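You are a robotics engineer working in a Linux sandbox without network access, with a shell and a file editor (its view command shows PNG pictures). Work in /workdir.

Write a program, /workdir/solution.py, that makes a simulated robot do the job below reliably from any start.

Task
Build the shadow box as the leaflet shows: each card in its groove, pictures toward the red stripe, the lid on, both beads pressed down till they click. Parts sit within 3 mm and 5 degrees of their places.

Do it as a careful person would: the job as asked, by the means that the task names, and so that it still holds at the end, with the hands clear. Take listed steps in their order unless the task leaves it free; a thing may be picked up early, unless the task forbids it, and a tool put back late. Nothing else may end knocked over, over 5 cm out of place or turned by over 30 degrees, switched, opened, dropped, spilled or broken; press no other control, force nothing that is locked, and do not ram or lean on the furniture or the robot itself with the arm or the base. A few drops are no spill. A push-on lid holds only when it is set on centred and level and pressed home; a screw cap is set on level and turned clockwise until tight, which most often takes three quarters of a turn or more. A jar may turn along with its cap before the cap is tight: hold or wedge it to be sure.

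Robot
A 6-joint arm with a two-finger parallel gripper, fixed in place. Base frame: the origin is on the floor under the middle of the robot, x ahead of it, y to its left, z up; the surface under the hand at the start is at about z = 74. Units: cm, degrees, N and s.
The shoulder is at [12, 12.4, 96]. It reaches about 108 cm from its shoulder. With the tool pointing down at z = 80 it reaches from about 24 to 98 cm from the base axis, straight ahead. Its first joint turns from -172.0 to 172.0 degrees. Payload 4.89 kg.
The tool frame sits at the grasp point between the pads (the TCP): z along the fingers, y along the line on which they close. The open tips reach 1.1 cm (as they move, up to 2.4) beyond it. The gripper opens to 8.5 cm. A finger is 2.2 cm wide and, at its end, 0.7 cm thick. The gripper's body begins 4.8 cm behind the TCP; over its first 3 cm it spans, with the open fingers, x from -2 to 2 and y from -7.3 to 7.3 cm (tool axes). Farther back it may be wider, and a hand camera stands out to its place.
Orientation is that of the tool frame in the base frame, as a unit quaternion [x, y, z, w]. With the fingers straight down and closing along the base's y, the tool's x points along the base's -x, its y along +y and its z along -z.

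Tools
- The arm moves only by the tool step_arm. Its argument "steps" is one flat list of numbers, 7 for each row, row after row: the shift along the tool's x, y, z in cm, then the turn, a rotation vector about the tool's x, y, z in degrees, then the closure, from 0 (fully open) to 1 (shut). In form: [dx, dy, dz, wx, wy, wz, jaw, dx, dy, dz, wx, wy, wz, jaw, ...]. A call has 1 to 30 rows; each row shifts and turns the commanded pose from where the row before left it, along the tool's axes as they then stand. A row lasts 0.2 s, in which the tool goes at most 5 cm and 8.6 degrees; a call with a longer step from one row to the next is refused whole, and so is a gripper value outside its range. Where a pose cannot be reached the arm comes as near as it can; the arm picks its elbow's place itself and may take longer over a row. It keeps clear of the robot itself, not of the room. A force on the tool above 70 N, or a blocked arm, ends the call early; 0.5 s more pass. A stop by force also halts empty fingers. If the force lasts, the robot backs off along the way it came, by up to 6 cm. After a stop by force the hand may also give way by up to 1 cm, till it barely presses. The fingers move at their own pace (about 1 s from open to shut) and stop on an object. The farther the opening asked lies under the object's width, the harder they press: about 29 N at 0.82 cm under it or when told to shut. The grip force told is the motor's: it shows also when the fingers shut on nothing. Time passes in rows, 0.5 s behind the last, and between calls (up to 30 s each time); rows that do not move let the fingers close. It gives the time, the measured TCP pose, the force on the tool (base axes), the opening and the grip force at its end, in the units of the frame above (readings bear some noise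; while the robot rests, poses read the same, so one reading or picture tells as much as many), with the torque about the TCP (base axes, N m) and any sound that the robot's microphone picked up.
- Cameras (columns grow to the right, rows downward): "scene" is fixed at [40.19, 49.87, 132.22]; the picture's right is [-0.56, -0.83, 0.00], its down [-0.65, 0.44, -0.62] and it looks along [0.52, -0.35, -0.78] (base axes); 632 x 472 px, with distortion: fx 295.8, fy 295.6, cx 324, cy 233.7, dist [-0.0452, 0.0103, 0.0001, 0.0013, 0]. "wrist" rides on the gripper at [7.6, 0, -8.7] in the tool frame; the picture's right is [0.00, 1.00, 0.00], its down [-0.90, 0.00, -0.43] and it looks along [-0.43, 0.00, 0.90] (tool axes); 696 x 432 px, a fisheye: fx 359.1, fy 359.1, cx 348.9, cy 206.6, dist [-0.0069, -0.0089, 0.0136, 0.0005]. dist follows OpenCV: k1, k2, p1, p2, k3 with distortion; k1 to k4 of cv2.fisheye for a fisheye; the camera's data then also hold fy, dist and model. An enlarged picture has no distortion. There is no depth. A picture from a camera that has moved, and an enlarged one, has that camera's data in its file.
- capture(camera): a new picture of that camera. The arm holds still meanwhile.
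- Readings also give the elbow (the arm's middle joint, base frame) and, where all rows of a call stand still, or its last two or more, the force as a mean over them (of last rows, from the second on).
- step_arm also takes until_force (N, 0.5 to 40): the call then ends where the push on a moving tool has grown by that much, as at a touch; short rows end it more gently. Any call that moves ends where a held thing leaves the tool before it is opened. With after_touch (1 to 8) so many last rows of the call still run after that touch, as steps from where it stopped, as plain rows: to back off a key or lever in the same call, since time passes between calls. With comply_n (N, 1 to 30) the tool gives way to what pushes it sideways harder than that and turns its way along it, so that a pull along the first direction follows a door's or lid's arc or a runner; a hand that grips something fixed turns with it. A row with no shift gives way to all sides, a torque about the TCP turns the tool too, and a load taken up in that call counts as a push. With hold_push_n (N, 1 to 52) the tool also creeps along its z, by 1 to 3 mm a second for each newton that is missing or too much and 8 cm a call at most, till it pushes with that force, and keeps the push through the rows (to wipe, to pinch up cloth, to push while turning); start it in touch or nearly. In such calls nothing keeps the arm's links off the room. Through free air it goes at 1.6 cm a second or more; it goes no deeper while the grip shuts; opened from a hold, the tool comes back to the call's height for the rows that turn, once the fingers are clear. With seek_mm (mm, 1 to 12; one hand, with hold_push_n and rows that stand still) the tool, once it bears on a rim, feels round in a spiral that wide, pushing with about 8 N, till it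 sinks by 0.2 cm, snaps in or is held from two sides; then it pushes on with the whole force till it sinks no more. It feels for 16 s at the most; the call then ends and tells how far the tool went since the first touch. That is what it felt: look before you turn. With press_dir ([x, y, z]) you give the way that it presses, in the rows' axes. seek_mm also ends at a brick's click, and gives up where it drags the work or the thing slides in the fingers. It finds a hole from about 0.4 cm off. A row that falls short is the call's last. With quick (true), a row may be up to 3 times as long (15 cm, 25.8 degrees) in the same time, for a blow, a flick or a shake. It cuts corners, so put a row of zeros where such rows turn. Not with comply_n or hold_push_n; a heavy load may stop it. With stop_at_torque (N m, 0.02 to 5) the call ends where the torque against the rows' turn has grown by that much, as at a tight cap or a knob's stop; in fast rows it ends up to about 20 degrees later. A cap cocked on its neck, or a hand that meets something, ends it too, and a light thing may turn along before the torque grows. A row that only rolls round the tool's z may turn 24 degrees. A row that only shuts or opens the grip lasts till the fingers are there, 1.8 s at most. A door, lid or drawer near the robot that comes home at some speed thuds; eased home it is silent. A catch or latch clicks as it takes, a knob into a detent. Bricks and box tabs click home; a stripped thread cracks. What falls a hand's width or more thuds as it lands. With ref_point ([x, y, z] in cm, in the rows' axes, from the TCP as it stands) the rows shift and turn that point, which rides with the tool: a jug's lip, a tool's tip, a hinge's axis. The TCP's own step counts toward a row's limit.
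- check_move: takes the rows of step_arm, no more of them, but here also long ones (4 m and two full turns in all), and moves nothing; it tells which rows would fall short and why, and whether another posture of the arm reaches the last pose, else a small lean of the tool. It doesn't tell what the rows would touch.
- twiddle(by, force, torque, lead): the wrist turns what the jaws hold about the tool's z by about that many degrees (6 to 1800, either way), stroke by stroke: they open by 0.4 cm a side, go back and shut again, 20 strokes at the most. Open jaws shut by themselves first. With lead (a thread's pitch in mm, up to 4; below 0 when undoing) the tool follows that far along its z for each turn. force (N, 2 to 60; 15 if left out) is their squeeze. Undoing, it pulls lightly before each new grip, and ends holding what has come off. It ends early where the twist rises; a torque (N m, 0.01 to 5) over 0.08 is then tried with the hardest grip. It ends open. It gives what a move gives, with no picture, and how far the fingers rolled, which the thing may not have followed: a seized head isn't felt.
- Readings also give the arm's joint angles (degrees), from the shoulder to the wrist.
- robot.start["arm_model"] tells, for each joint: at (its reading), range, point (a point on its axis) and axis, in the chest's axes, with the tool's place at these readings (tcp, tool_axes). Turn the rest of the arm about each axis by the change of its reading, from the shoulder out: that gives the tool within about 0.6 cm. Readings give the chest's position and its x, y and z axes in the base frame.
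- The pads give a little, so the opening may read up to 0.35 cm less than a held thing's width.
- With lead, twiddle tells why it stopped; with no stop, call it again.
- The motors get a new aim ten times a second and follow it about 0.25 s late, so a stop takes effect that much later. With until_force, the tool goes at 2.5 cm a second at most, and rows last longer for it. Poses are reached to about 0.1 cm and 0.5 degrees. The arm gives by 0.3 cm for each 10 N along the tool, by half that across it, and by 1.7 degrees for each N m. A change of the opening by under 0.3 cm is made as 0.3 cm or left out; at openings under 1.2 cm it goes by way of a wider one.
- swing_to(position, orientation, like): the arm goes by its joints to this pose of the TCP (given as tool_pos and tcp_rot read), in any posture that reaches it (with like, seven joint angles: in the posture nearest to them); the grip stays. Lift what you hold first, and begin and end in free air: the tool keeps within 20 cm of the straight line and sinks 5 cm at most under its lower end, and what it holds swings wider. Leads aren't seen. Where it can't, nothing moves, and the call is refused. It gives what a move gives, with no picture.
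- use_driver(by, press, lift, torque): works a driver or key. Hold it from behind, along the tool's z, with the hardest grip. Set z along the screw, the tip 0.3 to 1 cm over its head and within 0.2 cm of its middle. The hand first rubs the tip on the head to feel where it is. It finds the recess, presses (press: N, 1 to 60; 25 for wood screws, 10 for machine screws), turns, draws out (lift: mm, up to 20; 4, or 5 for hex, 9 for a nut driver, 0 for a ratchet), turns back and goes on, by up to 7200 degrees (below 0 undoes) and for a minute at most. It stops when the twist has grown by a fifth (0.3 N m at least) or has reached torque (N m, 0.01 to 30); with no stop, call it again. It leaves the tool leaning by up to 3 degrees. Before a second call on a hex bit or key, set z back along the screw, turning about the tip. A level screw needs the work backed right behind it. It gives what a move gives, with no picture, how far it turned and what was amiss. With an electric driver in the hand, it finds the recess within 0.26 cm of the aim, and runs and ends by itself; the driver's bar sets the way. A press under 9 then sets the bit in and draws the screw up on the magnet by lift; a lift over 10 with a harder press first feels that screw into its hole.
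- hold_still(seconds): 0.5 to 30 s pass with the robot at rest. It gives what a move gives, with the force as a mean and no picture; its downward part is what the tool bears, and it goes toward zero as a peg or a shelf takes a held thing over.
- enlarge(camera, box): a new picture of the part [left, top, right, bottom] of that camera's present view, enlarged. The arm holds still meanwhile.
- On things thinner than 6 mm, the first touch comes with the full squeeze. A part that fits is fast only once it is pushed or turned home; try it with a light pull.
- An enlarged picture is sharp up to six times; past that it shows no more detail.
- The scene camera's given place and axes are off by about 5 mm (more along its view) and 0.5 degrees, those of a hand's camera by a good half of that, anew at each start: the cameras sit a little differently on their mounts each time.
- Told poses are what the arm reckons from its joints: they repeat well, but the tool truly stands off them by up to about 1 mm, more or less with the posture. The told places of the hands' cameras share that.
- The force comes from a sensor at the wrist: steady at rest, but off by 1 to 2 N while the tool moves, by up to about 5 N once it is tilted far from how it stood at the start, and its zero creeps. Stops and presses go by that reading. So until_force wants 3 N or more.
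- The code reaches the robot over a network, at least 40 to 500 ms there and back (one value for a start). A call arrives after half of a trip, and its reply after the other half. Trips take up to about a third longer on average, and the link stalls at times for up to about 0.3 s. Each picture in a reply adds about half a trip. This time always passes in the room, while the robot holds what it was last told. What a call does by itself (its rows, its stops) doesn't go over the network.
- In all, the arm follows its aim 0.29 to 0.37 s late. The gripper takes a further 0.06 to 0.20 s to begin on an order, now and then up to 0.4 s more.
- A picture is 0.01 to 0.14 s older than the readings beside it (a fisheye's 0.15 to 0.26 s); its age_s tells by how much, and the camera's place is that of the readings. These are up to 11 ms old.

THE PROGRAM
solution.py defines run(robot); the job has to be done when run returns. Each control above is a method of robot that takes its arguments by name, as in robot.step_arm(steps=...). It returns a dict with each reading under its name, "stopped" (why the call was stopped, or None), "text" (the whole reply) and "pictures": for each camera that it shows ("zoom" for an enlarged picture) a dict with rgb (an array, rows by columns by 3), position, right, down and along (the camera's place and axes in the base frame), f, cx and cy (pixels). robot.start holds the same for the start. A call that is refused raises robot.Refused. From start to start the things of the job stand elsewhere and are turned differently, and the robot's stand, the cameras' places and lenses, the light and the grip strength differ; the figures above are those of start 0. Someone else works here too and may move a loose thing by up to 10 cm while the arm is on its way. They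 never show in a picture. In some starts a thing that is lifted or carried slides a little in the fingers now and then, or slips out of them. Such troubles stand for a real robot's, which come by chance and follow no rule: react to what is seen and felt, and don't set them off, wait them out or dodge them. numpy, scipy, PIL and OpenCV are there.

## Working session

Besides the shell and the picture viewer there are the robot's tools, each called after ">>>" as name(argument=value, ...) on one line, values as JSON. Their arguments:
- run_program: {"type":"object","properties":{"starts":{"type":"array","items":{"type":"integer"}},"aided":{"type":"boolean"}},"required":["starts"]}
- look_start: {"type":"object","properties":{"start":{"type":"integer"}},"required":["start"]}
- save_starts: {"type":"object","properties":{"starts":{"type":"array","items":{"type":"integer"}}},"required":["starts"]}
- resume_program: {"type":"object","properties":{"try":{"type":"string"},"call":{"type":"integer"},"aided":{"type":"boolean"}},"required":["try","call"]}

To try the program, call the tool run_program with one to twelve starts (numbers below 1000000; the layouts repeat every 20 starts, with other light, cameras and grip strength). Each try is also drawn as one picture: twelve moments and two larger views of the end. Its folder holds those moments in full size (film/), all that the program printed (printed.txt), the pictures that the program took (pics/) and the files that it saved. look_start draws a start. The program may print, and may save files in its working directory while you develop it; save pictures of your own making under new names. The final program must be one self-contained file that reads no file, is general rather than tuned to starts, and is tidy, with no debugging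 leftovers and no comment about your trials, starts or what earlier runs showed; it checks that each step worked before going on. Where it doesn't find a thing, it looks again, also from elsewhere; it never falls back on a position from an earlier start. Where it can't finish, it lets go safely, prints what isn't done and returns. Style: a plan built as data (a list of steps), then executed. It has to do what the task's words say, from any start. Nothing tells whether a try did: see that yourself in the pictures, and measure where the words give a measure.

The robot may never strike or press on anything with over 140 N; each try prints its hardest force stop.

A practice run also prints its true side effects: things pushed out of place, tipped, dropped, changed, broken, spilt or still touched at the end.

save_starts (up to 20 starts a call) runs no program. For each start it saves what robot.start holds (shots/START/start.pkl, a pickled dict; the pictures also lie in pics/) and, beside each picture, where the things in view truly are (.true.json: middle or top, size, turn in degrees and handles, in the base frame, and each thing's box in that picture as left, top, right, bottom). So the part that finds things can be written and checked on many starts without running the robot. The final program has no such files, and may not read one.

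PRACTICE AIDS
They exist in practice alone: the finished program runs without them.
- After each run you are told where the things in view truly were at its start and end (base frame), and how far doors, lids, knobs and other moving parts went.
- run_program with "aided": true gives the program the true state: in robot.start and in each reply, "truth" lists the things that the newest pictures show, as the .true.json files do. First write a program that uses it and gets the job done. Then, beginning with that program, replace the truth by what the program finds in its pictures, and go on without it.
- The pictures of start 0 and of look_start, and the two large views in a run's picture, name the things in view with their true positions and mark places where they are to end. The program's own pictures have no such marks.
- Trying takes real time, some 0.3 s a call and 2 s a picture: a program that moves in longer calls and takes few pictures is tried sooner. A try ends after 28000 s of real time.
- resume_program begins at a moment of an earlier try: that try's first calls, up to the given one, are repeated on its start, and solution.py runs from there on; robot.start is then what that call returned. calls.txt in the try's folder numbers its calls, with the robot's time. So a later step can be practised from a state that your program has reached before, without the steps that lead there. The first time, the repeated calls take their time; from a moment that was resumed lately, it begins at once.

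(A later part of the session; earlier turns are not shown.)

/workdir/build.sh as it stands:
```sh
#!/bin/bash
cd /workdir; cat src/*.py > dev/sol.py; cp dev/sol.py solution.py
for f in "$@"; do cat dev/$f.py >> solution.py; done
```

```bash
cd /workdir && cat src/50_arm.py src/55_bench.py
```

```text
# ---------------------------------------------------------------- the arm

class Chain:
    """The arm's joints, to tell beforehand whether and in which posture a path can be followed."""

    def __init__(self, start):
        model = start["arm_model"]
        chest = framed(start["chest axes"], start["chest position"])
        self.used = np.flatnonzero(np.any(model["axis"], axis=1))
        self.rest, self.limits = np.array(model["at"])[self.used], np.array(model["range"])[self.used]
        self.points = carry(chest, np.array(model["point"])[self.used])
        self.axes = np.array(model["axis"])[self.used] @ chest[:3, :3].T
        self.tool = chest @ framed(model["tool_axes"], model["tcp"])

    def posture(self, joints):
        """The tool's pose, and a point and the direction of each joint's axis."""
        T, points, axes = np.eye(4), [], []
        for point, axis, turn in zip(self.points, self.axes, joints - self.rest):
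            points.append(carry(T, point))
            axes.append(T[:3, :3] @ axis)
            T = T @ nudge([*point, *axis * turn]) @ shift(*-point)
        return T @ self.tool, np.array(points), np.array(axes)

    def reach(self, target, joints):
        """The joint angles for a pose near the given ones, or None."""
        for _ in range(8):
            T, points, axes = self.posture(joints)
            error = (step_between(T, target).reshape(2, 3) @ T[:3, :3].T).ravel()
            J = np.vstack([np.radians(np.cross(axes, T[:3, 3] - points)).T, axes.T])
            if np.abs(error).max() < 0.05:
                inside = np.all((joints > self.limits[:, 0] + 4) & (joints < self.limits[:, 1] - 4))
                return joints if inside and np.linalg.svd(J, compute_uv=False)[-1] > 0.06 else None
            joints = joints + np.linalg.solve(J.T @ J + 1e-3 * np.eye(6), J.T @ error)
        return None

    def follow(self, path, joints):
        """The joint angles along a path, or None where it leaves the reach or whips a joint round."""
        postures = []
        for target in path:
            before, joints = joints, self.reach(target, joints)
            if joints is None or np.abs(joints - before).max() > 25:
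                return None
            postures.append(joints)
        return postures

    def wrist_points(self, joints):
        """Points along the forearm and the wrist."""
        points = self.posture(joints)[1][2:]
        return np.concatenate([np.linspace(a, b, 5) for a, b in zip(points, points[1:])])


def line(A, B, stride, turn=7.5):
    """Poses from A (left out) to B on a straight line. The hand twists the way that spares its last joint."""
    def split(T):
        arm = np.degrees(np.arctan2(T[1, 3], T[0, 3]) - np.arcsin(SHOULDER_OFFSET / max(np.hypot(*T[:2, 3]), 20)))
        twist = np.degrees(np.arctan2(T[1, 0] + T[0, 1], T[0, 0] - T[1, 1]))
        return np.r_[T[:3, 3], arm + (twist - arm) % 360, step_between(pointing_down(twist), T)[3:]]

    a, b = split(A), split(B)
    if norm(step_between(A, B)[3:]) < 20:
        b[3] = a[3] + (b[3] - a[3] + 180) % 360 - 180
    n = int(max(norm((b - a)[:3]) / stride, norm((b - a)[3:]) / turn)) + 1
    return [shift(*v[:3]) @ pointing_down(v[3]) @ nudge([0, 0, 0, *v[4:]]) for v in np.linspace(a, b, n + 1)[1:]]


def route(A, B, height):
    """The three legs of a way from A to B: straight up to the height, across, and straight down."""
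    corners = [A] + [shift(z=max(0, height - T[2, 3])) @ T for T in (A, B)] + [B]
    return [[] if np.allclose(P, Q) else line(P, Q, stride) for P, Q, stride in zip(corners, corners[1:], (2, 3, 2))]


class Arm:
    """Moves the tool through poses, works the fingers and takes the pictures."""

    def __init__(self, robot):
        self.robot, self.reading, self.chain = robot, robot.start, Chain(robot.start)
        self.jaw, self.lens, self.offset = 0.0, np.zeros(7), np.zeros(3)

    @property
    def pose(self):
        axes = Rotation.from_quat(self.reading["tcp_rot"]).as_matrix().T
        return framed(axes, self.reading["tool_pos"] + self.offset)

    @property
    def joints(self):
        return np.array(self.reading["joint angles"])[self.chain.used]

    @property
    def opening(self):
        return self.reading["gripper_width"]

    @property
    def force(self):
        return np.array(self.reading.get("mean force", self.reading["force"]))

    def follow(self, path, **options):
        """Runs through the poses. Returns whether something in the way stopped the hand."""
        poses = [self.pose] + list(path)
        rows = [[*step_between(A, B), self.jaw] for A, B in zip(poses, poses[1:])]
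        for i in range(0, len(rows), 30):
            self.reading = self.robot.step_arm(steps=np.ravel(rows[i:i + 30]).tolist(), **options)
            if "left the tool" in (self.reading["stopped"] or ""):
                raise Trouble("it slipped out of the fingers")
            if self.reading["stopped"]:
                return True
        return False

    def slide(self, target, stride=1.5, force=None):
        """Goes straight to a pose, or until it meets the force. Returns whether it did."""
        return self.follow(line(self.pose, target, stride), **({"until_force": force} if force else {}))

    def rise(self, by, stride=1.5, force=None):
        return self.slide(shift(z=by) @ self.pose, stride, force)

    def lower(self, by, stride, force):
        return self.rise(-by, stride, force)

    def settle(self, target, point):
        """Brings the tool to a pose, and then a point of it (tool's frame) exactly to its place."""
        self.slide(target, 1.0)
        for _ in range(3):
            error = carry(target, point) - carry(self.pose, point)
            if norm(error) < 0.025:
                break
            self.slide(shift(*error) @ self.pose)

    def open_to(self, opening):
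        self.jaw = float(np.clip(1 - opening / FULL_OPENING, 0, 1))
        self.reading = self.robot.step_arm(steps=[0, 0, 0, 0, 0, 0, self.jaw] * 3)

    def look(self, points=None):
        """A picture of the hand's camera; with points, an enlarged one that takes them in."""
        self.reading = self.robot.hold_still(seconds=0.5)
        if points is None:
            picture = self.robot.capture(camera="wrist")["pictures"]["wrist"]
        else:
            whole = View(self.robot.start["pictures"]["wrist"], lens=self.lens)
            whole.told = self.pose @ MOUNT
            uv = whole.pixels(points)
            half = min(max(np.ptp(uv, axis=0).max() / 2 + 10, 40), whole.size.min() / 2)
            middle = np.clip((uv.min(0) + uv.max(0)) / 2, half, whole.size - half)
            box = [int(v) for v in (*middle - half, *middle + half)]
            picture = self.robot.enlarge(camera="wrist", box=box)["pictures"]["zoom"]
        view = View(picture, self.opening, self.lens)
        self.offset = view.tool[:3, 3] - self.reading["tool_pos"]
        return view

    def look_from_room(self):
        return View(self.robot.capture(camera="scene")["pictures"]["scene"])


# ---------------------------------------------------------------- the place of work

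class Part:
    """A loose thing and where it was seen last."""

    def __init__(self, shape, name=None):
        self.shape, self.name, self.pose, self.sure, self.done = shape, name, None, False, False

    def points(self, pose=None):
        return carry(self.pose if pose is None else pose, self.shape.points)


# A way to take a part, in the part's frame: the tool's pose as the fingers shut, where its approach starts,
# its pose once the part has settled in the grip, and (in the base frame) poses that the part may be put down in.
Grasp = namedtuple("Grasp", "pose before hold goals")


def viewpoint(target, heading, lean, distance):
    """The tool's pose from which the hand's camera sees the target well clear of the fingers."""
    sight = np.add(CAMERA_PLACE, distance * np.array([-0.26, 0, 0.965]))
    return shift(*target) @ pointing_down(heading, lean) @ shift(*-sight)


class Bench:
    """Knows where things are, and moves the hand between them."""

    def __init__(self, robot):
        self.arm, self.kit = Arm(robot), np.eye(4)
        self.parts = {name: Part(CARD, name) for name in CARD_LINES}
        self.parts.update({"lid": Part(LID), "first bead": Part(BEAD), "second bead": Part(BEAD),
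                           "leaflet": Part(LEAFLET)})
        self.held, self.in_hand, self.failed = None, None, []

    def loose(self, *left_out):
        """The solids of the loose things."""
        parts = [part for part in self.parts.values() if part.pose is not None and part not in left_out]
        poses = [self.arm.pose @ self.in_hand if part is self.held else part.pose for part in parts]
        return [solid for part, pose in zip(parts, poses) for solid in moved_solids(pose, part.shape.solids)]

    def things(self, *left_out):
        return moved_solids(self.kit, FITTINGS) + self.loose(*left_out)

    def ground(self):
        return moved_solids(self.kit, GROUND)

    def room(self, poses, opening, *left_out, load=()):
        """For each pose of the tool, how far the hand and its load stay from everything else."""
        balls = np.vstack([hand_balls(round(opening, 1)), np.insert(np.reshape(load, (-1, 3)), 3, 0.2, axis=1)])
        points = carry_all(np.reshape(poses, (-1, 4, 4)), balls[:, :3])
        return (distance_to(self.ground() + self.things(self.held, *left_out), points) - balls[:, 3]).min(1)

    def way(self, start, joints, target, opening, *left_out, load=()):
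        """A free path that the arm can follow and the joint angles at its end, or None."""
        if any(near(target, pose, 0.5, 4) for pose in self.failed):
            return None
        ends = min(self.room([start, target], opening, *left_out).min() - 0.1, 0.3)
        for height in (0, 10, 15, 19, 23, 27, 32, 38, 44):
            up, across, down = route(start, target, self.kit[2, 3] + height)
            if self.room(across + [(up or [start])[-1]], opening, *left_out, load=load).min() < 0.8:
                continue
            postures = self.arm.chain.follow(up + across + down, joints)
            if postures is None or self.room(up + down + [target], opening, *left_out).min() < ends:
                continue
            wrist = np.vstack([self.arm.chain.wrist_points(posture) for posture in [joints] + postures[::2]])
            if distance_to(self.ground() + self.things(), wrist).min() > 7:
                return up + across + down, ([joints] + postures)[-1]
        return None

    def try_to_go(self, target):
        """Travels to the pose if there is a free way. Returns whether there was."""
        arm = self.arm
        load = () if self.held is None else self.held.points(self.in_hand)[::4]
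        way = self.way(arm.pose, arm.joints, target, arm.opening, load=load)
        if way and (arm.follow(way[0]) or not near(arm.pose, target, 1, 3)):
            self.failed.append(target)
            raise Trouble("the hand was stopped on its way")
        return bool(way)

    def go(self, targets):
        """Travels to the first of the poses that there is a way to, and returns its number."""
        for i, target in enumerate(targets):
            if self.room(target, self.arm.opening)[0] > 0.1 and self.try_to_go(target):
                return i
        raise Trouble("the hand can't get there")

    def look_from(self, sides, count, points, distance, in_sight=0.0):
        """Pictures of the points from the first so many sides (heading, lean) that the arm gets to."""
        views, middle = [], (points.min(0) + points.max(0)) / 2
        for heading, lean in sides:
            pose = viewpoint(middle, heading_of(self.kit) + heading, lean, distance)
            eye = carry(pose, CAMERA_PLACE)
            free = np.mean(first_hit(eye, points - eye, self.things()) > 0.9)
            if len(views) < count and free >= in_sight and self.room(pose, FULL_OPENING)[0] > 1.5 and self.try_to_go(pose):
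                if self.arm.jaw:
                    self.arm.open_to(FULL_OPENING)
                views.append(self.arm.look(points))
        return views

    def look_round(self, place):
        """Wide pictures of the surroundings of a place, from several sides."""
        points = ring(*place[:2], self.kit[2, 3] + 3, 19)[:, 0]
        sides = [(180, 20), (125, 5), (235, 5), (180, -10), (90, 0), (270, 0), (150, 20), (210, 20), (90, -20), (270, -20)]
        return self.look_from(sides, 4, points, 46)

    def case_corners(self):
        wide, long = CASE_HALF
        return carry(self.kit, [*product((-wide, wide), (-long, long), (0, CASE_TOP))])

    def move_kit(self, kit):
        for part in self.parts.values():
            if part.pose is not None:
                part.pose = kit @ inv(self.kit) @ part.pose
        self.kit = kit

    def find_kit(self):
        """Finds the board from afar, then the case from close by, and tunes the hand's camera on it."""
        arm = self.arm
        kit, support = find_board(arm.look_from_room())
        self.move_kit(kit if support > 0.4 else shift(60, 0, TABLE_Z + BOARD_THICKNESS))
        arm.open_to(FULL_OPENING)
        for x, y in ((-12, 0), (-12, 25), (-12, -25), (-22, 0)):
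            if self.try_to_go(self.kit @ shift(x, y, 38) @ pointing_down(180)):
                view = arm.look()
                guesses = (self.kit, find_board(view)[0])
                fits = [fit_pose([view], BOARD_SHAPE, guess, [3, 3, 0.3, 0.01, 0.01, 3], (20, 12, 8, 5, 3))[0]
                        for guess in guesses]
                kit, support = max((search_pose([view], CASE, fit, [0.5, 0.5, 0.3, 0.01, 0.01, 1], 0.4) for fit in fits),
                                   key=lambda result: result[1])
                if support > 0.35:
                    break
        else:
            raise Trouble("the case wasn't found")
        self.move_kit(kit)
        self.parts["leaflet"].pose, _ = find_leaflet(view, kit)
        sides = [(145, 25), (215, 25), (270, -5), (90, -5), (180, 10), (180, 30)]
        views = self.look_from(sides, 4, self.case_corners(), 29)
        lens, kit, support = calibrate(views, self.kit, self.loose())
        if len(views) < 3 or support < 0.45:
            raise Trouble("the views of the case don't agree")
        arm.lens = lens
        self.move_kit(kit)

    def track_case(self):
        """Measures anew, from where the hand is, just where the case stands."""
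        view = self.arm.look(self.case_corners())
        kit, support = fit_pose([view], CASE, self.kit, [0.3, 0.3, 0.3, 0.02, 0.02, 0.5], (7, 5, 3, 2), self.loose())
        if support < 0.4:
            kit, support = search_pose([view], CASE, self.kit, [0.6, 0.6, 0.1, 0.02, 0.02, 1.5], 0.3, self.loose())
        if support < 0.3:
            raise Trouble("the case isn't where it was")
        self.move_kit(kit)

    def choose_grasp(self, part, opening, release, grasps):
        """The first of the grasps, with a goal of it, that the hand has room and reach for; else None."""
        arm, grasps = self.arm, list(grasps)
        for first in range(0, len(grasps), 60):
            batch = grasps[first:first + 60]
            for grasp, room in zip(batch, self.room([part.pose @ grasp.pose for grasp in batch], opening)):
                approach = room > 0.03 and line(part.pose @ grasp.before, part.pose @ grasp.pose, 0.7)
                if not approach or self.room([part.pose @ grasp.before] + approach, opening).min() < 0.03:
                    continue
                goals = [goal for goal in grasp.goals if self.room(goal @ grasp.hold, release, part)[0] > 0]
                way = goals and self.way(arm.pose, arm.joints, part.pose @ grasp.before, arm.opening)
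                postures = way and arm.chain.follow(approach, way[1])
                load = part.points(inv(grasp.hold))[::4]
                for goal in goals[:6] if postures else ():
                    if self.way(approach[-1], postures[-1], goal @ grasp.hold, release, part, load=load):
                        return grasp, goal
        return None

    def take(self, part, opening, grasp, widths, look_again):
        """Goes to the part, measures it once more, grips it and lifts it a little."""
        arm = self.arm
        if arm.opening > opening + 0.3:
            arm.open_to(opening)
        self.go([part.pose @ grasp.before])
        arm.open_to(opening)
        pose, support = look_again(arm.look(part.points()))
        if support < 0.3 or norm(pose[:3, 3] - part.pose[:3, 3]) > 0.8:
            raise Trouble("it isn't where it was")
        part.pose = pose
        arm.settle(pose @ grasp.before, [0, 0, TIP])
        if arm.slide(pose @ grasp.pose, 0.4, force=4) and not near(arm.pose, pose @ grasp.pose, 0.3, 3):
            self.failed.append(pose @ grasp.before)
            arm.slide(pose @ grasp.before)
            raise Trouble("the fingers met something")
        arm.open_to(0)
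        if not widths[0] < arm.opening < widths[1]:
            arm.open_to(opening)
            arm.slide(pose @ grasp.before)
            raise Trouble("the fingers missed it")
        self.held, self.in_hand = part, inv(arm.pose) @ pose @ grasp.pose @ inv(grasp.hold)
        if arm.rise(2.5, 0.5, force=8):
            raise Trouble("it is caught")

    def hold_at(self, pose, point=(0, 0, 0)):
        """Brings the held part to a pose close by; the point of it most exactly."""
        self.arm.settle(pose @ inv(self.in_hand), carry(self.in_hand, point))

    def held_pose(self):
        return self.arm.pose @ self.in_hand

    def let_go(self, opening):
        """Opens the fingers and draws them back."""
        self.held.pose, self.held = self.held_pose(), None
        self.arm.open_to(opening)
        self.arm.slide(self.arm.pose @ shift(z=-3), 0.7)

    def set_down(self, goal, opening):
        """Carries the held part over the goal, lowers it till it rests and lets go."""
        self.go([shift(z=2.5) @ goal @ inv(self.in_hand)])
        self.hold_at(shift(z=2.5) @ goal)
        self.arm.lower(3.3, 0.15, 3)
        self.let_go(opening)

    def free_hand(self):
        """After a trouble: puts back what is still held, or notes where it was lost."""
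        part = self.held
        if part and self.arm.opening > 0.1:
            self.set_down(part.pose, self.arm.opening + 0.8)
        elif part:
            part.pose, self.held = self.held_pose(), None
            self.arm.rise(3)
```

```bash
cd /workdir && cat src/60_job.py dev/dbg.py
```

```text
# ---------------------------------------------------------------- the job

SEARCH_PLACES = [(3, 24), (3, -26), (0, 0), (-18, 22), (-18, -22), (8, 46), (3, -46), (20, 0)]
CLOSE_SIDES = [(180, 25), (90, 25), (270, 25), (0, 20), (135, 25), (225, 25), (45, 20), (315, 20),
               (180, 0), (90, 0), (270, 0), (90, -30), (270, -30), (45, -30), (0, -30)]
FREE_SPOTS = [(7, 17), (-2, 30), (7, -26), (-2, -28), (7, 35), (-2, 36), (7, -34)]


def card_grasp(goals, side, flip, lean, along=0.0, depth=1.4, tilt=0.0):
    """The fingers on the faces of a card, `depth` inside the edge that lies `side` degrees round from its top.

    The hand leans in the card's plane by `lean` and stands out of that plane by `tilt`.
    """
    tip = spin("z", side) @ shift(CARD_HALF[side % 180 // 90] - depth, along) @ spin("y", 90) @ pointing_down(90 + flip, lean)
    pose = tip @ spin("x", tilt) @ shift(z=-TIP)
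    hold = tip @ shift(z=depth * (np.cos(np.radians(tilt)) - 1) - TIP)
    return Grasp(pose, shift(*-(depth + 1.5) * tip[:3, 2]) @ pose, hold, goals)


def straight_grasp(pose, goals):
    return Grasp(pose, pose @ shift(z=-3.5), pose, goals)


class Job(Bench):
    """The steps of the plan. Each returns whether its part is now in place, and is called until it is."""

    def slot(self, stand):
        return self.kit @ shift(*stand)

    def seat(self, groove):
        return self.kit @ shift((2.5 - groove) * GROOVE_PITCH, 0, CASE_FLOOR) @ UPRIGHT

    def survey(self):
        """Finds the kit, tells the cards in the stands apart, and notes where lid and beads are."""
        self.find_kit()
        for x, y in SEARCH_PLACES[:2]:
            views = self.look_round(carry(self.kit, (x, y, 0)))
            cards = [self.parts[name] for name in CARD_LINES]
            for stand in (stand for stand in STANDS if stand[1] * y > 0):
                pose, support = self.fit_standing_card(views, self.slot(stand) @ UPRIGHT)
                card = max(cards, key=lambda c: max(mark_score(views, c.name, pose @ f, self.things()) for f in FLIPS))
                if support > 0.3:
                    cards.remove(card)
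                    self.orient(card, views, pose, pose)
            self.note_beads(views)
            if self.parts["lid"].pose is None:
                self.spot_lid(self.parts["lid"], views, None)

    # ---- finding the parts

    def search(self, part, spot):
        """Looks for a part that isn't known to be anywhere: round its last place first, then all over the table."""
        last, part.pose = part.pose, None
        places = carry(self.kit, [(x, y, 0) for x, y in SEARCH_PLACES])
        if last is not None:
            places = [last[:3, 3], *sorted(places, key=lambda place: norm(place - last[:3, 3]))]
        for place in places:
            views = self.look_round(place)
            self.note_beads(views)
            if spot(part, views, last):
                return
        raise Trouble("it is nowhere to be seen")

    def fit_standing_card(self, views, guess):
        return search_pose(views, CARD, guess, [0.1, 0.3, 0.15, 0.3, 0.7, 0.3], 0.2, self.things())

    def orient(self, card, views, pose, last):
        """Settles which way round the card lies at this pose; where nothing shows it, the way nearest to the last."""
        cover = self.things(card)
        face = printed_side(views, pose, cover + [])

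        def likelihood(turned):
            alike = 0 if last is None else np.trace(last[:3, :3].T @ turned[:3, :3])
            return mark_score(views, card.name, turned, cover) + 0.3 * face * turned[:3, 2] @ pose[:3, 2] + 0.01 * alike

        card.pose, card.sure = max((pose @ flip for flip in FLIPS), key=likelihood), True

    def spot_card(self, card, views, last):
        slots = [self.slot(stand) @ UPRIGHT for stand in STANDS] + [self.seat(groove) for groove in range(6)]
        slots = [pose for pose in slots if np.median(distance_to(self.loose(), card.points(pose))) > 0.5]
        fits = [self.fit_standing_card(views, pose) for pose in slots if last is None or norm((pose - last)[:2, 3]) < 12]
        fits.append(find_plate(views, CARD, CARD_HALF, self.ground(), self.things()))
        pose, support = max(fits, key=lambda fit: fit[1])
        if support > 0.4:
            self.orient(card, views, pose, last)
        return support > 0.4

    def spot_lid(self, lid, views, last):
        pose, support = find_plate(views, LID, CASE_HALF, self.ground(), self.things())
        if support > 0.4:
            lid.pose, lid.sure = pose, True
        return support > 0.4

    def note_beads(self, views):
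        """Takes the round red things that two views agree on for the beads that are still to be fitted."""
        beads = [part for part in self.parts.values() if part.shape is BEAD]
        leaflet = self.parts["leaflet"]
        solids = self.ground() + self.things(leaflet, *beads)
        seen = [place for view in views for place in spot_beads(view, solids)
                if view.sees(place[None], moved_solids(leaflet.pose, LEAFLET.solids))[0]]
        places = []
        for place in seen:
            alike = [other for other in seen if norm(other - place) < 1.3]
            taken = places + [bead.pose[:3, 3] for bead in beads if bead.done]
            if len(alike) > 1 and all(norm(other - place) > 1.5 for other in taken):
                places.append(np.mean(alike, axis=0))
        for bead, place in zip([bead for bead in beads if not bead.done], places):
            bead.pose, bead.sure = shift(*place), False

    def spot_bead(self, bead, views=None, last=None):
        """Looks closely at the place of a bead, to tell how it lies."""
        if bead.pose is None:
            return False
        rough, bead.pose = bead.pose, None
        views = self.look_from(CLOSE_SIDES, 3, carry(rough, 2 * BEAD.points), 28, in_sight=0.6)
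        pose, support = fit_bead(views, [shift(*rough[:3, 3]) @ rest for rest in BEAD_RESTS], [1, 1, 1, 20, 20, 1])
        if len(views) > 1 and support > 0.45:
            bead.pose, bead.sure = shift(*pose[:3, 3]) if tilt_of(pose) < 12 else pose, True
        return bead.sure

    # ---- the cards

    def take_card(self, card, grasp):
        def look_again(view):
            return fit_pose([view], CARD, card.pose, [0.1, 0.15, 0.2, 0.7, 0.7, 0.3], (16, 10, 6, 3, 2), self.things(card))

        self.take(card, 1.6, grasp, (0.1, 1.3), look_again)

    def insert_card(self, card, groove):
        arm = self.arm
        if not card.sure:
            self.search(card, self.spot_card)
        if near(card.pose, self.seat(groove), 0.3, 4):
            return True
        grasps = [card_grasp([self.seat(groove)], 0, flip, lean) for lean in (12, 20, 28) for flip in (0, 180)]
        choice = card.pose[2, 0] > 0.9 and self.choose_grasp(card, 1.6, 0.7, grasps)
        if not choice:
            return self.stand_card(card)
        self.take_card(card, choice[0])
        depth, foot = CASE_TOP - CASE_FLOOR, (-CARD_HALF[0], 0, 0)
        self.go([shift(z=depth + 1.5) @ self.seat(groove) @ inv(self.in_hand)])
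        self.track_case()
        for _ in range(3):
            self.measure_held_card()
            self.hold_at(shift(z=depth + 0.7) @ self.seat(groove), foot)
            any(arm.lower(by, stride, 4) for by, stride in ((1.7, 0.15), (depth - 1.8, 0.5), (1.5, 0.12)))
            left = (self.held_pose() - self.seat(groove))[2, 3]
            if left < 0.6:
                break
            arm.rise(depth + 1.5 - left, 0.7)
        else:
            raise Trouble("it doesn't go into its groove")
        self.let_go(0.7)
        view = arm.look(card.points(self.seat(groove)))
        card.pose, support = fit_pose([view], CARD, self.seat(groove), [0.1] * 6, (7, 5, 3, 2), self.things(card))
        card.sure = support > 0.3
        return card.sure and near(card.pose, self.seat(groove), 0.3, 4)

    def measure_held_card(self):
        """Tells from the card's edge and its two near corners how it sits in the fingers."""
        corners = self.held.points(self.in_hand)
        view = self.arm.look(carry(self.arm.pose, corners[corners[:, 0] > 3]))
        pose, support = search_pose([view], CARD_EDGE_ON, self.held_pose(), [0.25, 0.4, 0.04, 0.3, 0.3, 3], 0.1)
        if support < 0.4:
            raise Trouble("it has slid too far in the fingers")
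        self.in_hand = inv(self.arm.pose) @ pose

    def stand_card(self, card):
        raise Trouble("no way to take it")

    # ---- the lid

    def put_lid_on(self, lid):
        arm = self.arm
        if not lid.sure:
            self.search(lid, self.spot_lid)

        def homes():
            return [self.kit @ shift(z=CASE_TOP) @ spin("z", turn) for turn in (0, 180)]

        def look_again(view):
            return search_pose([view], LID, lid.pose, [0.2, 0.2, 0.2, 1, 1, 1], 0.2, self.ground() + self.things(lid))

        if any(near(lid.pose, home, 0.25, 2) for home in homes()):
            return True
        grasps = [straight_grasp(shift(z=1.3) @ pointing_down(heading, lean) @ shift(z=-TIP), homes())
                  for lean in (0, -15, 15, -30, 30) for heading in (90, 270, 0, 180, 45, 135, 225, 315)]
        choice = self.choose_grasp(lid, 4.5, 3.2, grasps)
        if not choice:
            raise Trouble("there is no way to take it")
        self.take(lid, 4.5, choice[0], (1.2, 2.6), look_again)
        home, depth = choice[1], PEG_TOP - CASE_TOP
        self.go([shift(z=depth + 1.5) @ home @ inv(self.in_hand)])
        for _ in range(3):
            view = arm.look(lid.points(self.held_pose()))
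            pose, support = search_pose([view], LID, self.held_pose(), [0.2, 0.2, 0.2, 2, 2, 2], 0.2)
            self.in_hand = inv(arm.pose) @ pose
            self.hold_at(shift(z=depth + 0.6) @ home)
            arm.lower(depth + 1.2, 0.12, 4)
            left = (self.held_pose() - home)[2, 3]
            if left < 0.5:
                break
            arm.rise(depth + 1.5 - left, 0.7)
        else:
            raise Trouble("it doesn't go onto the pegs")
        self.let_go(3.2)
        lid.pose, support = look_again(arm.look(lid.points()))
        lid.sure = support > 0.3
        return lid.sure and near(lid.pose, home, 0.25, 2)

    # ---- the beads

    def take_bead(self, bead, grasp):
        self.take(bead, 3.4, grasp, (1.4, 2.2), lambda view: fit_bead([view], [bead.pose], [0.3, 0.3, 0.1, 1, 1, 1]))

    def press_bead_on(self, bead, side):
        arm = self.arm
        if not bead.sure and not self.spot_bead(bead):
            self.search(bead, self.spot_bead)
        if tilt_of(bead.pose) > 25:
            return self.turn_bead_up(bead)

        def home():
            return self.kit @ shift(0, side * PEG_Y, CASE_TOP + LID_THICKNESS + BEAD_RADIUS)

        grasps = []
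        for lean, heading in product((0, 12, -12, 25, -25), range(0, 360, 30)):
            pose = pointing_down(heading, lean) @ shift(z=0.65 - abs(lean) / 80 - TIP)
            grasps.append(straight_grasp(pose, [home() @ spin("z", turn - heading) for turn in (180, 90 * side, -90 * side)]))
        choice = self.choose_grasp(bead, 3.4, 2.8, grasps)
        if not choice:
            raise Trouble("there is no way to take it")
        self.take_bead(bead, choice[0])
        turn, depth = inv(home()) @ choice[1], PEG_TOP - CASE_TOP - LID_THICKNESS
        self.go([shift(z=depth + 2) @ home() @ turn @ inv(self.in_hand)])
        self.track_case()
        for _ in range(3):
            self.measure_held_bead()
            self.hold_at(shift(z=depth + 0.5) @ home() @ turn, (0, 0, -BEAD_RADIUS))
            arm.lower(depth + 0.8, 0.08, 4)
            left = (self.held_pose() - home())[2, 3]
            if left < depth - 0.12:
                break
            arm.rise(2)
        else:
            raise Trouble("it doesn't go onto its peg")
        arm.lower(left + 1.2, 0.08, 30)
        self.let_go(2.8)
        bead.pose, support = fit_bead([arm.look(bead.points())], [home()], [0.03, 0.03, 0.5, 2, 2, 1])
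        bead.sure = support > 0.4
        return bead.sure and near(bead.pose, home(), 0.2, 360)

    def measure_held_bead(self):
        view = self.arm.look(carry(self.held_pose(), 1.5 * BEAD.points))
        pose, support = fit_bead([view], [self.held_pose()], [0.3, 0.3, 0.3, 4, 4, 1])
        self.in_hand = inv(self.arm.pose) @ pose

    def turn_bead_up(self, bead):
        raise Trouble("no way to take it")

    # ---- running the plan

    def carry_out(self, action, name, *details):
        """Works at one step of the plan. Returns whether it is done."""
        part = self.parts[name]
        for _ in range(ATTEMPTS):
            try:
                self.free_hand()
                part.done = getattr(self, action)(part, *details)
            except Trouble as trouble:
                print(f"{name}: {trouble}")
                part.sure = False
            if part.done:
                return True
        return False


def run(robot):
    job = Job(robot)
    job.survey()
    for step in PLAN:
        if not job.carry_out(*step):
            break


# ======== DEBUG
import time as _time, sys as _sys
np.set_printoptions(precision=2, suppress=True, linewidth=200)
_LOG = open('log.txt', 'w')
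_JOB = [None]; _TRUTH = {}; _DEPTH = [0]
def _fmt(v):
    if isinstance(v, (float, np.floating)): return f'{v:.2f}'
    if isinstance(v, np.ndarray) and v.shape == (4, 4):
        T = inv(_JOB[0].kit) @ v if _JOB[0] else v
        return f'<{T[:3, 3]} r{Rotation.from_matrix(T[:3, :3]).as_rotvec(degrees=True).round(1)}>'
    if isinstance(v, Part): return str(v.name or [k for k, p in _JOB[0].parts.items() if p is v][0])
    if isinstance(v, Grasp): return f'G{v.pose[:3, 3]}z{v.pose[:3, 2]}x{v.pose[:3, 0]}'
    if isinstance(v, tuple): return '(' + ', '.join(map(_fmt, v)) + ')'
    if isinstance(v, list): return f'[{len(v)}]'
    return str(v)[:150]
def log(*a):
    print('  ' * _DEPTH[0] + ' '.join(v if isinstance(v, str) else _fmt(v) for v in a), file=_LOG, flush=True)
def _shape(a):
    for v in a:
        if isinstance(v, Shape): return [k for k, g in globals().items() if g is v][0]
    return ''
def _wrap_fn(name):
    f = globals()[name]
    def g(*a, **k):
        if _QUIET[0]: return f(*a, **k)
        _QUIET[0] = name != 'find_plate'; t = _time.time()
        try: r = f(*a, **k)
        finally: _QUIET[0] = False
        guess = a[2] if name in ('fit_pose', 'search_pose') else a[1][0] if name == 'fit_bead' else None
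        log('~' + name, _shape(a), r, *(('d', step_between(guess, r[0])) if guess is not None else ()), *([f'{_time.time() - t:.0f}s'] if _time.time() - t > 2 else []))
        return r
    globals()[name] = g
_QUIET = [False]
for _n in ('fit_pose', 'search_pose', 'calibrate', 'find_board', 'find_leaflet', 'find_plate', 'fit_bead', 'printed_side'): _wrap_fn(_n)
def _wrap_m(cls, name, ret=True):
    f = getattr(cls, name)
    def g(self, *a, **k):
        t = _time.time()
        if not ret or ret == 'both': log('>' + name, *[v for v in a if isinstance(v, (Part, int, str))], f'[call {_SPY[0].n} t={_SPY[0].last["t"]}]')
        _DEPTH[0] += 1
        try: r = f(self, *a, **k)
        finally: _DEPTH[0] -= 1
        if ret: log('<' + name, r, *[v.pose for v in a if isinstance(v, Part) and name in ('orient', 'spot_bead')], *([f'{_time.time() - t:.0f}s'] if _time.time() - t > 3 else []))
        return r
    setattr(cls, name, g)
for _n in ('insert_card', 'put_lid_on', 'press_bead_on'): _wrap_m(Job, _n, 'both')
for _n in ('stand_card', 'turn_bead_up', 'search', 'survey', 'take', 'set_down', 'drag_card'):
    if hasattr(Job, _n): _wrap_m(Job, _n, False)
for _n in ('choose_grasp', 'orient', 'spot_bead'): _wrap_m(Job, _n)
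_init = Job.__init__
def _i(self, r): _init(self, r); _JOB[0] = self
Job.__init__ = _i
_ti = Trouble.__init__
def _t(self, *a): _ti(self, *a); log('!!TROUBLE', *a, f'[call {_SPY[0].n}] line {_sys._getframe(1).f_lineno}')
Trouble.__init__ = _t
_SPY = [None]
class _Spy:
    def __init__(s, r):
        s._r = r; s.start = r.start; s.Refused = r.Refused; s.n = 0; s.seen = {}; s.k = 0; s.last = r.start; _SPY[0] = s; s.pics = 0
    def __getattr__(s, name):
        f = getattr(s._r, name)
        def g(**kw):
            r = f(**kw); s.n += 1
            if name in ('capture', 'enlarge'):
                s.k += 1; log(f'.pic{s.k}')
                for t in r.get('truth', []):
                    key = (t['name'], tuple(t['centre']), t['yaw'], t['tilt'])
                    old = s.seen.get(t['name'], []); _TRUTH[t['name']] = t
                    if not any(np.abs(np.subtract(key[1], o[1])).max() < 0.15 and abs(key[3] - o[3]) < 2 and abs(key[2] - o[2]) < 2 for o in old[-3:]):
                        s.seen[t['name']] = old + [key]
                        T = Rotation.from_quat(s.last['tcp_rot']).as_matrix().T @ (np.array(t['centre']) - s.last['tool_pos'])
                        if s.k > 1: log('  =truth', key[0][:12], carry(inv(_JOB[0].kit), key[1]), *key[2:], *(('in tool', T) if np.linalg.norm(T) < 7.5 else ()))
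            elif name != 'check_move':
                s.last = r
                extra = [l[:110] for l in r['text'].split('\n') if l.split(':')[0] not in ('t', 'tool_pos', 'tcp_rot', 'force', 'mean force', 'wrist_torque', 'gripper_width', 'finger_force', 'joint angles', 'elbow', 'chest position', 'chest axes') and not l.startswith('joints allow')]
                extra = [l[:17] + ' touch' if 'changed by as much' in l else l for l in extra]
                j = _JOB[0]
                if extra or r['stopped']:
                    j and setattr(j.arm, 'reading', r)
                    log(f'#{s.n}', ';'.join(extra), np.array(r['force']), 'w', r['gripper_width'], *([j.held_pose()] if j and j.held else []))
            return r
        return g
_run = run
def run(robot):
    try: _run(_Spy(robot))
    except Exception:
        import traceback; log(traceback.format_exc()); print('EXC')
```

```bash
cd /workdir && ./build.sh dbg && python -c "import solution" ; rm -f log.txt
```

```text
(no output)
```

>>> run_program(starts=[0], aided=true)

```text
start 0: the program ran to its end; ended at 335 s after 186 calls; force stops 0; side effects: card tree is still touched; picture: runs/011_start0/film.png
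truly, at the start (base frame, cm): yellow sunset card middle [66.5, 57.0, 80.1], turned -90.0 degrees; purple hill card middle [66.5, 10.0, 80.1], turned -90.0 degrees; red town card middle [57.5, 49.0, 80.1], turned -90.0 degrees; green tree card middle [57.5, 10.0, 80.1], turned -90.0 degrees; blue river card middle [48.5, 46.0, 80.1], turned -90.0 degrees; cream arch card middle [48.5, 10.0, 80.1], turned -90.0 degrees; slotted lid middle [65.2, -10.3, 76.6], turned -160.0 degrees; red end bead middle [63.9, 37.5, 76.1], turned 68.0 degrees; red end bead middle [60.4, 44.4, 76.1], turned -79.0 degrees
truly, at the end (base frame, cm): yellow sunset card middle [59.7, 28.0, 81.7], turned -90.0 degrees; purple hill card middle [57.8, 28.0, 81.7], turned -90.0 degrees; red town card middle [56.0, 28.1, 81.7], turned -90.0 degrees; green tree card middle [54.0, 27.3, 94.1], turned -90.0 degrees; blue river card middle [48.5, 46.0, 80.1], turned -90.0 degrees; cream arch card middle [48.5, 10.0, 80.1], turned -90.0 degrees; slotted lid middle [65.2, -10.3, 76.6], turned -160.0 degrees; red end bead middle [63.9, 37.5, 76.1], turned 68.0 degrees; red end bead middle [60.4, 44.4, 76.1], turned -79.0 degrees; grooved case middle [55.0, 28.0, 81.8], turned -90.0 degrees; shadow box project board middle [58.0, 28.0, 75.7], turned -90.0 degrees; shadow box leaflet middle [87.2, 22.3, 87.3], turned -90.0 degrees
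green tree card: it doesn't go into its groove
green tree card: the hand can't get there
green tree card: the hand can't get there
green tree card: the hand can't get there
green tree card: the hand can't get there
green tree card: the hand can't get there
green tree card: the hand can't get there
green tree card: the hand can't get there
```

```bash
cd /workdir && cat runs/011_start0/log.txt | cut -c1-210 | head -170
```

```text
>survey [call 0 t=0.0]
  .pic1
  ~find_board  (<[54.38 28.37 75.05] r[-0.  -0.   0.1]>, 0.83)
  .pic2
    =truth grooved case [ 0.62 -0.37  6.75] -90.00 0
    =truth shadow box p [ 3.62 -0.38  0.65] -90.00 0
  ~find_board  (<[ 0.73 -0.36 -0.  ] r[ 0.   0.  -0.3]>, 0.69)
  ~fit_pose BOARD_SHAPE (<[ 0.8  -0.34 -0.09] r[ 0.   0.  -0.3]>, 0.82) d [ 0.8  -0.34 -0.09  0.    0.   -0.3 ]
  ~fit_pose BOARD_SHAPE (<[ 0.8  -0.33 -0.09] r[ 0.   0.  -0.3]>, 0.82) d [ 0.06  0.02 -0.09  0.    0.    0.  ]
  ~search_pose CASE (<[ 0.76 -0.27 -0.18] r[0.  0.  0.5]>, 0.68) d [-0.03  0.07 -0.09  0.03  0.01  0.85]
  ~search_pose CASE (<[ 0.75 -0.27 -0.14] r[ 0.  -0.   0.6]>, 0.68) d [-0.04  0.07 -0.05  0.01 -0.    0.86]
  ~find_leaflet  (<[23.23  6.67 -1.06] r[ 0.   0.  -1.2]>, 0.72)
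  .pic3
    =truth shadow box l [32.   -6.18 12.39] -90.00 0
  .pic4
  .pic5
  .pic6
  ~calibrate  ([-0.14  0.07 -0.01  0.28  0.08 -0.1  -0.2 ], <[-0.13 -0.08  0.15] r[-0.   0.  -0.7]>, 0.71) 7s
  .pic7
  .pic8
  .pic9
  .pic10
  ~search_pose CARD (<[11.47 29.02  4.98] r[ -0. -90.  -0.]>, 0.91) d [-0.02  0.02  0.03 -0.01  0.01  0.  ] 4s
    ~printed_side  1.30
  <orient None <[11.47 29.02  4.98] r[ -0. -90.  -0.]>
  ~search_pose CARD (<[ 2.46 21.    4.97] r[ -0.1 -90.    0.1]>, 0.87) d [-0.03 -0.    0.04 -0.02  0.02  0.1 ] 2s
    ~printed_side  0.53
  <orient None <[ 2.46 21.    4.97] r[ -0.1 -90.    0.1]>
  ~search_pose CARD (<[-6.56 17.99  4.96] r[ -0.  -89.9   0. ]>, 0.74) d [-0.04 -0.01  0.06  0.    0.08  0.04] 2s
    ~printed_side  0.38
  <orient None <[-6.56 17.99  4.96] r[ -0.  -89.9   0. ]>
  ~search_pose LID (<[13.62 28.14  3.39] r[-0.2 71.5 -0.3]>, 0.31) d [ 1.12  1.01  0.81 -0.02 -1.08 -0.41] 2s
  ~search_pose LID (<[13.62 28.14  3.39] r[-0.1 71.5 -0.2]>, 0.31) d [ 1.11  1.07  0.04 -0.04  4.92 -0.32] 2s
  ~search_pose LID (<[13.29 12.2   4.45] r[ -96.9    0.3 -151.4]>, 0.35) d [-1.09  0.    0.48  0.05  1.32  0.27] 2s
  ~search_pose LID (<[16.33  8.3   4.1 ] r[-32.4  33.7 -84.5]>, 0.20) d [ 0.44 -0.21  0.26  0.23  0.35 -0.03] 2s
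  ~search_pose LID (<[13.29 11.92  4.46] r[ -96.9    0.2 -151.4]>, 0.35) d [-1.13 -0.45  0.5   0.07  1.31  0.29] 2s
  ~search_pose LID (<[-5.98 15.16  4.57] r[  5.  -87.8  -3.9]>, 0.32) d [-1.26  0.25  0.08  0.76  1.5  -6.11] 2s
  ~find_plate LID (<[13.29 11.92  4.46] r[ -96.9    0.2 -151.4]>, 0.35) 22s
  .pic11
  .pic12
  .pic13
  .pic14
  ~search_pose CARD (<[ 11.53 -17.99   5.  ] r[ -0.  -90.1  -0. ]>, 0.84) d [ 0.    0.01 -0.03 -0.03 -0.08 -0.01] 3s
    ~printed_side  1.29
  <orient None <[ 11.53 -17.99   5.  ] r[ -0.  -90.1  -0. ]>
  ~search_pose CARD (<[  2.51 -17.99   5.04] r[  0.1 -90.   -0. ]>, 0.83) d [ 0.04  0.01 -0.01  0.04  0.02 -0.07] 2s
    ~printed_side  0.52
  <orient None <[  2.51 -17.99   5.04] r[  0.1 -90.   -0. ]>
  ~search_pose CARD (<[ -6.53 -18.     5.07] r[  0.1 -89.7  -0.1]>, 0.79) d [ 0.07  0.    0.03 -0.    0.35 -0.07] 2s
    ~printed_side  -0.39
  <orient None <[ -6.53 -18.     5.07] r[-127.6    0.1 -126.9]>
  ~search_pose LID (<[ 10.21 -38.31   0.01] r[ -0.1  -0.1 -69.8]>, 0.89) d [-0.02  0.28 -0.02  0.37  0.73  0.1 ] 2s
  ~search_pose LID (<[ 10.21 -38.31   0.01] r[ -0.1  -0.1 -69.8]>, 0.89) d [-0.06  0.01  0.03 -0.65  6.78 -0.32] 2s
  ~search_pose LID (<[ 10.21 -38.31   0.  ] r[ -0.1  -0.2 -69.8]>, 0.89) d [-0.04 -0.12  0.67 -0.6   0.72 -0.35] 2s
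  ~search_pose LID (<[ 10.21 -38.31   0.  ] r[ -0.1  -0.2 -69.8]>, 0.89) d [-0.12  0.28 -0.66  0.39  6.72  0.08] 3s
  ~search_pose LID (<[ 10.21 -38.31   0.  ] r[ -0.1  -0.2 -69.8]>, 0.89) d [-0.14  0.18 -0.73  0.51 12.69  0.04] 4s
  ~search_pose LID (<[ 10.21 -38.31   0.01] r[ -0.1  -0.1 -69.8]>, 0.89) d [ 0.01 -0.17  0.63  0.29 -5.23  0.08] 3s
  ~find_plate LID (<[ 10.21 -38.31   0.01] r[ -0.1  -0.1 -69.8]>, 0.89) 25s
>insert_card yellow sunset card 0 [call 41 t=95.3]
  <choose_grasp (G[ 5.95 -0.5  -0.  ]z[-0.98  0.21  0.  ]x[-0.21 -0.98  0.  ], <[4.75 0.   6.6 ] r[ -0. -90.   0.]>)
  >take yellow sunset card [call 41 t=95.3]
    .pic15
    ~fit_pose CARD (<[11.46 29.04  4.99] r[ -0. -90.   0.]>, 0.81) d [ 0.01  0.03  0.01 -0.   -0.03  0.03]
  .pic16
    =truth yellow sunse [ 4.69 -0.11 17.74] -90.00 0 in tool [0.8  0.01 6.31]
  ~fit_pose CASE (<[-0.02 -0.02 -0.  ] r[0. 0. 0.]>, 0.75) d [-0.02 -0.02 -0.    0.01  0.    0.01]
  .pic17
  ~search_pose CARD_EDGE_ON (<[ 4.73 -0.23 18.13] r[  0.4 -89.9  -0.2]>, 0.92) d [ 0.07 -0.1  -0.02  0.13  0.15 -0.44]
  #65 stopped in row 7: touch [-0.5 -0.4  0.2] w 0.20 <[ 4.76 -0.1   7.05] r[  0.5 -90.   -0.3]>
  .pic18
    =truth yellow sunse [4.71 0.   6.65] -90.00 0
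  ~fit_pose CARD (<[ 4.76 -0.    6.6 ] r[  0.  -89.9   0. ]>, 0.81) d [ 0.   -0.   -0.01  0.06  0.06 -0.  ]
<insert_card True 23s
>insert_card purple hill card 1 [call 69 t=169.0]
  <choose_grasp (G[5.95 0.5  0.  ]z[-0.98 -0.21 -0.  ]x[-0.21  0.98 -0.  ], <[2.85 0.   6.6 ] r[ -0. -90.  -0.]>)
  >take purple hill card [call 69 t=169.0]
    .pic19
    ~fit_pose CARD (<[ 11.56 -18.01   5.02] r[  0.  -89.8  -0.1]>, 0.92) d [ 0.01 -0.02 -0.03  0.    0.3  -0.05]
  .pic20
    =truth purple hill  [ 2.81  0.11 18.25] -90.00 0 in tool [0.72 0.03 5.98]
  ~fit_pose CASE (<[ 0.04  0.   -0.  ] r[ 0.  0. -0.]>, 0.75) d [ 0.04  0.   -0.    0.01  0.01 -0.03]
  .pic21
  ~search_pose CARD_EDGE_ON (<[ 2.79  0.33 18.21] r[  1.6 -89.5  -1.5]>, 0.73) d [-0.05  0.25  0.01  0.03  0.48 -2.03]
  #90 stopped in row 11 touch [-1.2  0.2 -0.4] w 0.20 <[ 2.82 -0.01 16.43] r[ -0.2 -90.2   0.3]>
  .pic22
    =truth purple hill  [ 2.67 -0.29 18.35] -90.00 2 in tool [ 0.73 -0.05  5.98]
  ~search_pose CARD_EDGE_ON (<[ 2.76 -0.26 18.43] r[ -1.9 -89.9   1.8]>, 0.77) d [ 0.14 -0.2  -0.   -0.08 -0.04  2.44]
  #100 stopped in row 10 touch [-0.5  0.1  0.5] w 0.20 <[2.82 0.04 6.68] r[ -0.1 -90.2   0.2]>
  .pic23
    =truth purple hill  [2.77 0.   6.65] -90.00 0
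  ~fit_pose CARD (<[2.83 0.   6.62] r[ -0.  -89.9  -0. ]>, 0.89) d [ 0.02  0.    0.02 -0.02  0.09 -0.  ]
<insert_card True 28s
>insert_card red town card 2 [call 104 t=221.3]
  <choose_grasp (G[5.95 0.5  0.  ]z[-0.98 -0.21 -0.  ]x[-0.21  0.98 -0.  ], <[0.95 0.   6.6 ] r[ -0. -90.   0.]>)
  >take red town card [call 104 t=221.3]
    .pic24
    ~fit_pose CARD (<[ 2.47 21.    5.  ] r[ -0.1 -90.    0.1]>, 0.85) d [ 0.02  0.01 -0.01  0.06 -0.03  0.01]
  .pic25
    =truth red town car [ 0.67  0.   17.75] -90.00 0 in tool [ 0.84 -0.03  6.45]
  ~fit_pose CASE (<[-0.01  0.   -0.01] r[ 0.  0. -0.]>, 0.76) d [-0.01  0.   -0.01  0.    0.01 -0.01]
  .pic26
  ~search_pose CARD_EDGE_ON (<[ 0.82  0.12 18.37] r[ -0.3 -90.    0.8]>, 0.73) d [0.11 0.13 0.03 0.35 0.35 0.56]
  #126 stopped in row 10 touch [-0.5  0.4 -0.8] w 0.20 <[ 0.97  0.04 11.79] r[  0.1 -90.   -0.3]>
  .pic27
    =truth red town car [ 0.88  0.01 17.65] -90.00 1 in tool [0.88 0.05 6.46]
  ~search_pose CARD_EDGE_ON (<[ 0.95  0.19 17.77] r[  1.8 -90.2  -2.1]>, 0.73) d [-0.47  0.11 -0.01  0.02 -0.16 -2.21]
  #134 stopped in row 9: touch [-0.6  0.3  0.2] w 0.20 <[ 0.91  0.04 16.73] r[ -0.2 -89.9  -0. ]>
  .pic28
    =truth red town car [ 0.78 -0.19 18.15] -91.00 2 in tool [0.86 0.02 6.48]
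  ~search_pose CARD_EDGE_ON (<[ 0.85 -0.13 18.52] r[ -1.8 -89.6   1.5]>, 0.73) d [ 0.2  -0.15  0.   -0.02  0.25  2.01]
  #142 stopped in row 6: touch [-0.3  0.6  0.6] w 0.20 <[1.   0.1  7.04] r[ -0.1 -90.3   0.1]>
  .pic29
    =truth red town car [0.98 0.1  6.65] -90.00 0
  ~fit_pose CARD (<[1.02 0.   6.62] r[ -0.  -89.9  -0. ]>, 0.84) d [ 0.02  0.   -0.07 -0.06  0.05 -0.  ]
<insert_card True 35s
>insert_card green tree card 3 [call 146 t=282.5]
  <choose_grasp (G[5.95 0.5  0.  ]z[-0.98 -0.21 -0.  ]x[-0.21  0.98 -0.  ], <[-0.95  0.    6.6 ] r[ -0. -90.   0.]>)
  >take green tree card [call 146 t=282.5]
    .pic30
    ~fit_pose CARD (<[  2.55 -17.98   5.04] r[  0.1 -89.9  -0. ]>, 0.85) d [ 0.    0.   -0.04 -0.    0.11 -0.01]
  .pic31
    =truth green tree c [-1.02 -0.1  18.35] -90.00 0 in tool [ 0.75 -0.06  5.82]
  ~fit_pose CASE (<[ 0.01 -0.03 -0.01] r[0. 0. 0.]>, 0.76) d [ 0.01 -0.03 -0.01  0.01  0.    0.01]
  .pic32
  ~search_pose CARD_EDGE_ON (<[-0.9   0.22 18.13] r[  2.5 -90.2  -2.3]>, 0.55) d [-0.21  0.34 -0.03  0.1  -0.24 -3.08]
  #167 stopped in row 12 touch [-1.1  0.5  0.4] w 0.20 <[-1.    0.05 16.26] r[  0.  -89.9  -0.2]>
  .pic33
    =truth green tree c [-1.13 -0.17 18.16] -90.00 3 in tool [ 0.9  -0.04  6.15]
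  ~search_pose CARD_EDGE_ON (<[-1.03  0.18 17.87] r[  3.  -90.   -3.5]>, 0.64) d [-0.4   0.1   0.01 -0.19 -0.16 -4.  ]
  #176 stopped in row 2: touch [-1.4  0.9 -0.4] w 0.20 <[-0.97  0.14 15.72] r[ -0.2 -90.   -0.1]>
  .pic34
    =truth green tree c [-1.03 -0.27 18.66] -90.00 8 in tool [ 0.82 -0.01  6.21]
  ~search_pose CARD_EDGE_ON (<[-0.95  0.48 17.95] r[  0.2 -89.9  -0.2]>, 0.62) d [-0.44  0.33  0.01  0.07  0.27 -0.36]
  #185 stopped in row 3: touch [-1.5  0.9 -0.6] w 0.20 <[-0.94  0.07 15.25] r[  0.1 -89.7  -0.2]>
  !!TROUBLE it doesn't go into its groove [call 186] line 1217
>set_down [call 186 t=335.3]
  !!TROUBLE the hand can't get there [call 186] line 924
>set_down [call 186 t=335.3]
  !!TROUBLE the hand can't get there [call 186] line 924
>set_down [call 186 t=335.3]
  !!TROUBLE the hand can't get there [call 186] line 924
>set_down [call 186 t=335.3]
  !!TROUBLE the hand can't get there [call 186] line 924
>set_down [call 186 t=335.3]
  !!TROUBLE the hand can't get there [call 186] line 924
>set_down [call 186 t=335.3]
  !!TROUBLE the hand can't get there [call 186] line 924
>set_down [call 186 t=335.3]
  !!TROUBLE the hand can't get there [call 186] line 924
```

```bash
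cd /workdir && ls runs/011_start0/pics | head -80 | tr '\n' ' '; cat mont.py; cat dev/tools.py | head -60
```

```text
000_scene.json 000_scene.png 000_wrist.json 000_wrist.png 001_scene.json 001_scene.png 006_wrist.json 006_wrist.png 010_zoom.json 010_zoom.png 014_zoom.json 014_zoom.png 017_zoom.json 017_zoom.png 021_zoom.json 021_zoom.png 025_zoom.json 025_zoom.png 028_zoom.json 028_zoom.png 032_zoom.json 032_zoom.png 035_zoom.json 035_zoom.png 039_zoom.json 039_zoom.png 042_zoom.json 042_zoom.png 046_zoom.json 046_zoom.png 049_zoom.json 049_zoom.png 057_zoom.json 057_zoom.png 068_zoom.json 068_zoom.png 071_zoom.json 071_zoom.png 083_zoom.json 083_zoom.png 088_zoom.json 088_zoom.png 099_zoom.json 099_zoom.png 101_zoom.json 101_zoom.png 110_zoom.json 110_zoom.png 123_zoom.json 123_zoom.png 127_zoom.json 127_zoom.png 138_zoom.json 138_zoom.png 141_zoom.json 141_zoom.png 151_zoom.json 151_zoom.png 159_zoom.json 159_zoom.png 169_zoom.json 169_zoom.png 174_zoom.json 174_zoom.png 185_zoom.json 185_zoom.png 187_zoom.json 187_zoom.png 195_zoom.json 195_zoom.png 205_zoom.json 205_zoom.png import sys,cv2,numpy as np
def mont(files,out,cols=3,w=None):
    ims=[cv2.imread(f) if isinstance(f,str) else f for f in files]
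    if w: ims=[cv2.resize(i,(w,int(i.shape[0]*w/i.shape[1])),interpolation=cv2.INTER_AREA if i.shape[1]>w else cv2.INTER_CUBIC) for i in ims]
    H=max(i.shape[0] for i in ims);W=max(i.shape[1] for i in ims)
    P=[]
    for i,f in zip(ims,files):
        c=np.zeros((H,W,3),np.uint8);c[:i.shape[0],:i.shape[1]]=i
        if isinstance(f,str): cv2.putText(c,f.split('/')[-1][:-4],(3,14),0,0.45,(255,255,255),1)
        P.append(c)
    while len(P)%cols:P.append(P[0]*0)
    cv2.imwrite(out,np.vstack([np.hstack(P[i:i+cols]) for i in range(0,len(P),cols)]))
if __name__=='__main__':
    mont(sys.argv[4:],sys.argv[1],int(sys.argv[2]),int(sys.argv[3]) or None)
import json,sys,numpy as np,cv2
sys.path.insert(0,'/workdir'); sys.path.insert(0,'/workdir/dev')
from base import project
def load(f):
    f=f[:-4] if f.endswith('.png') else f
    c=json.load(open(f+'.json'))
    for k in('position','right','down','along','dist'):
        if k in c: c[k]=np.array(c[k],float)
    c['rgb']=cv2.imread(f+'.png')[:,:,::-1].copy()
    return c
def ray(c,u,v):
    d=c['right']*(u-c['cx'])/c['f']+c['down']*(v-c['cy'])/c['f']+c['along']; return d/np.linalg.norm(d)
def onplane(c,u,v,ax,val):
    d=ray(c,u,v); return c['position']+d*(val-c['position'][ax])/d[ax]
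def tri(obs):
    A=np.zeros((3,3));b=np.zeros(3)
    for c,u,v in obs:
        d=ray(c,u,v);M=np.eye(3)-np.outer(d,d);A+=M;b+=M@c['position']
    return np.linalg.solve(A,b)
np.set_printoptions(precision=3,suppress=True,linewidth=150)
```

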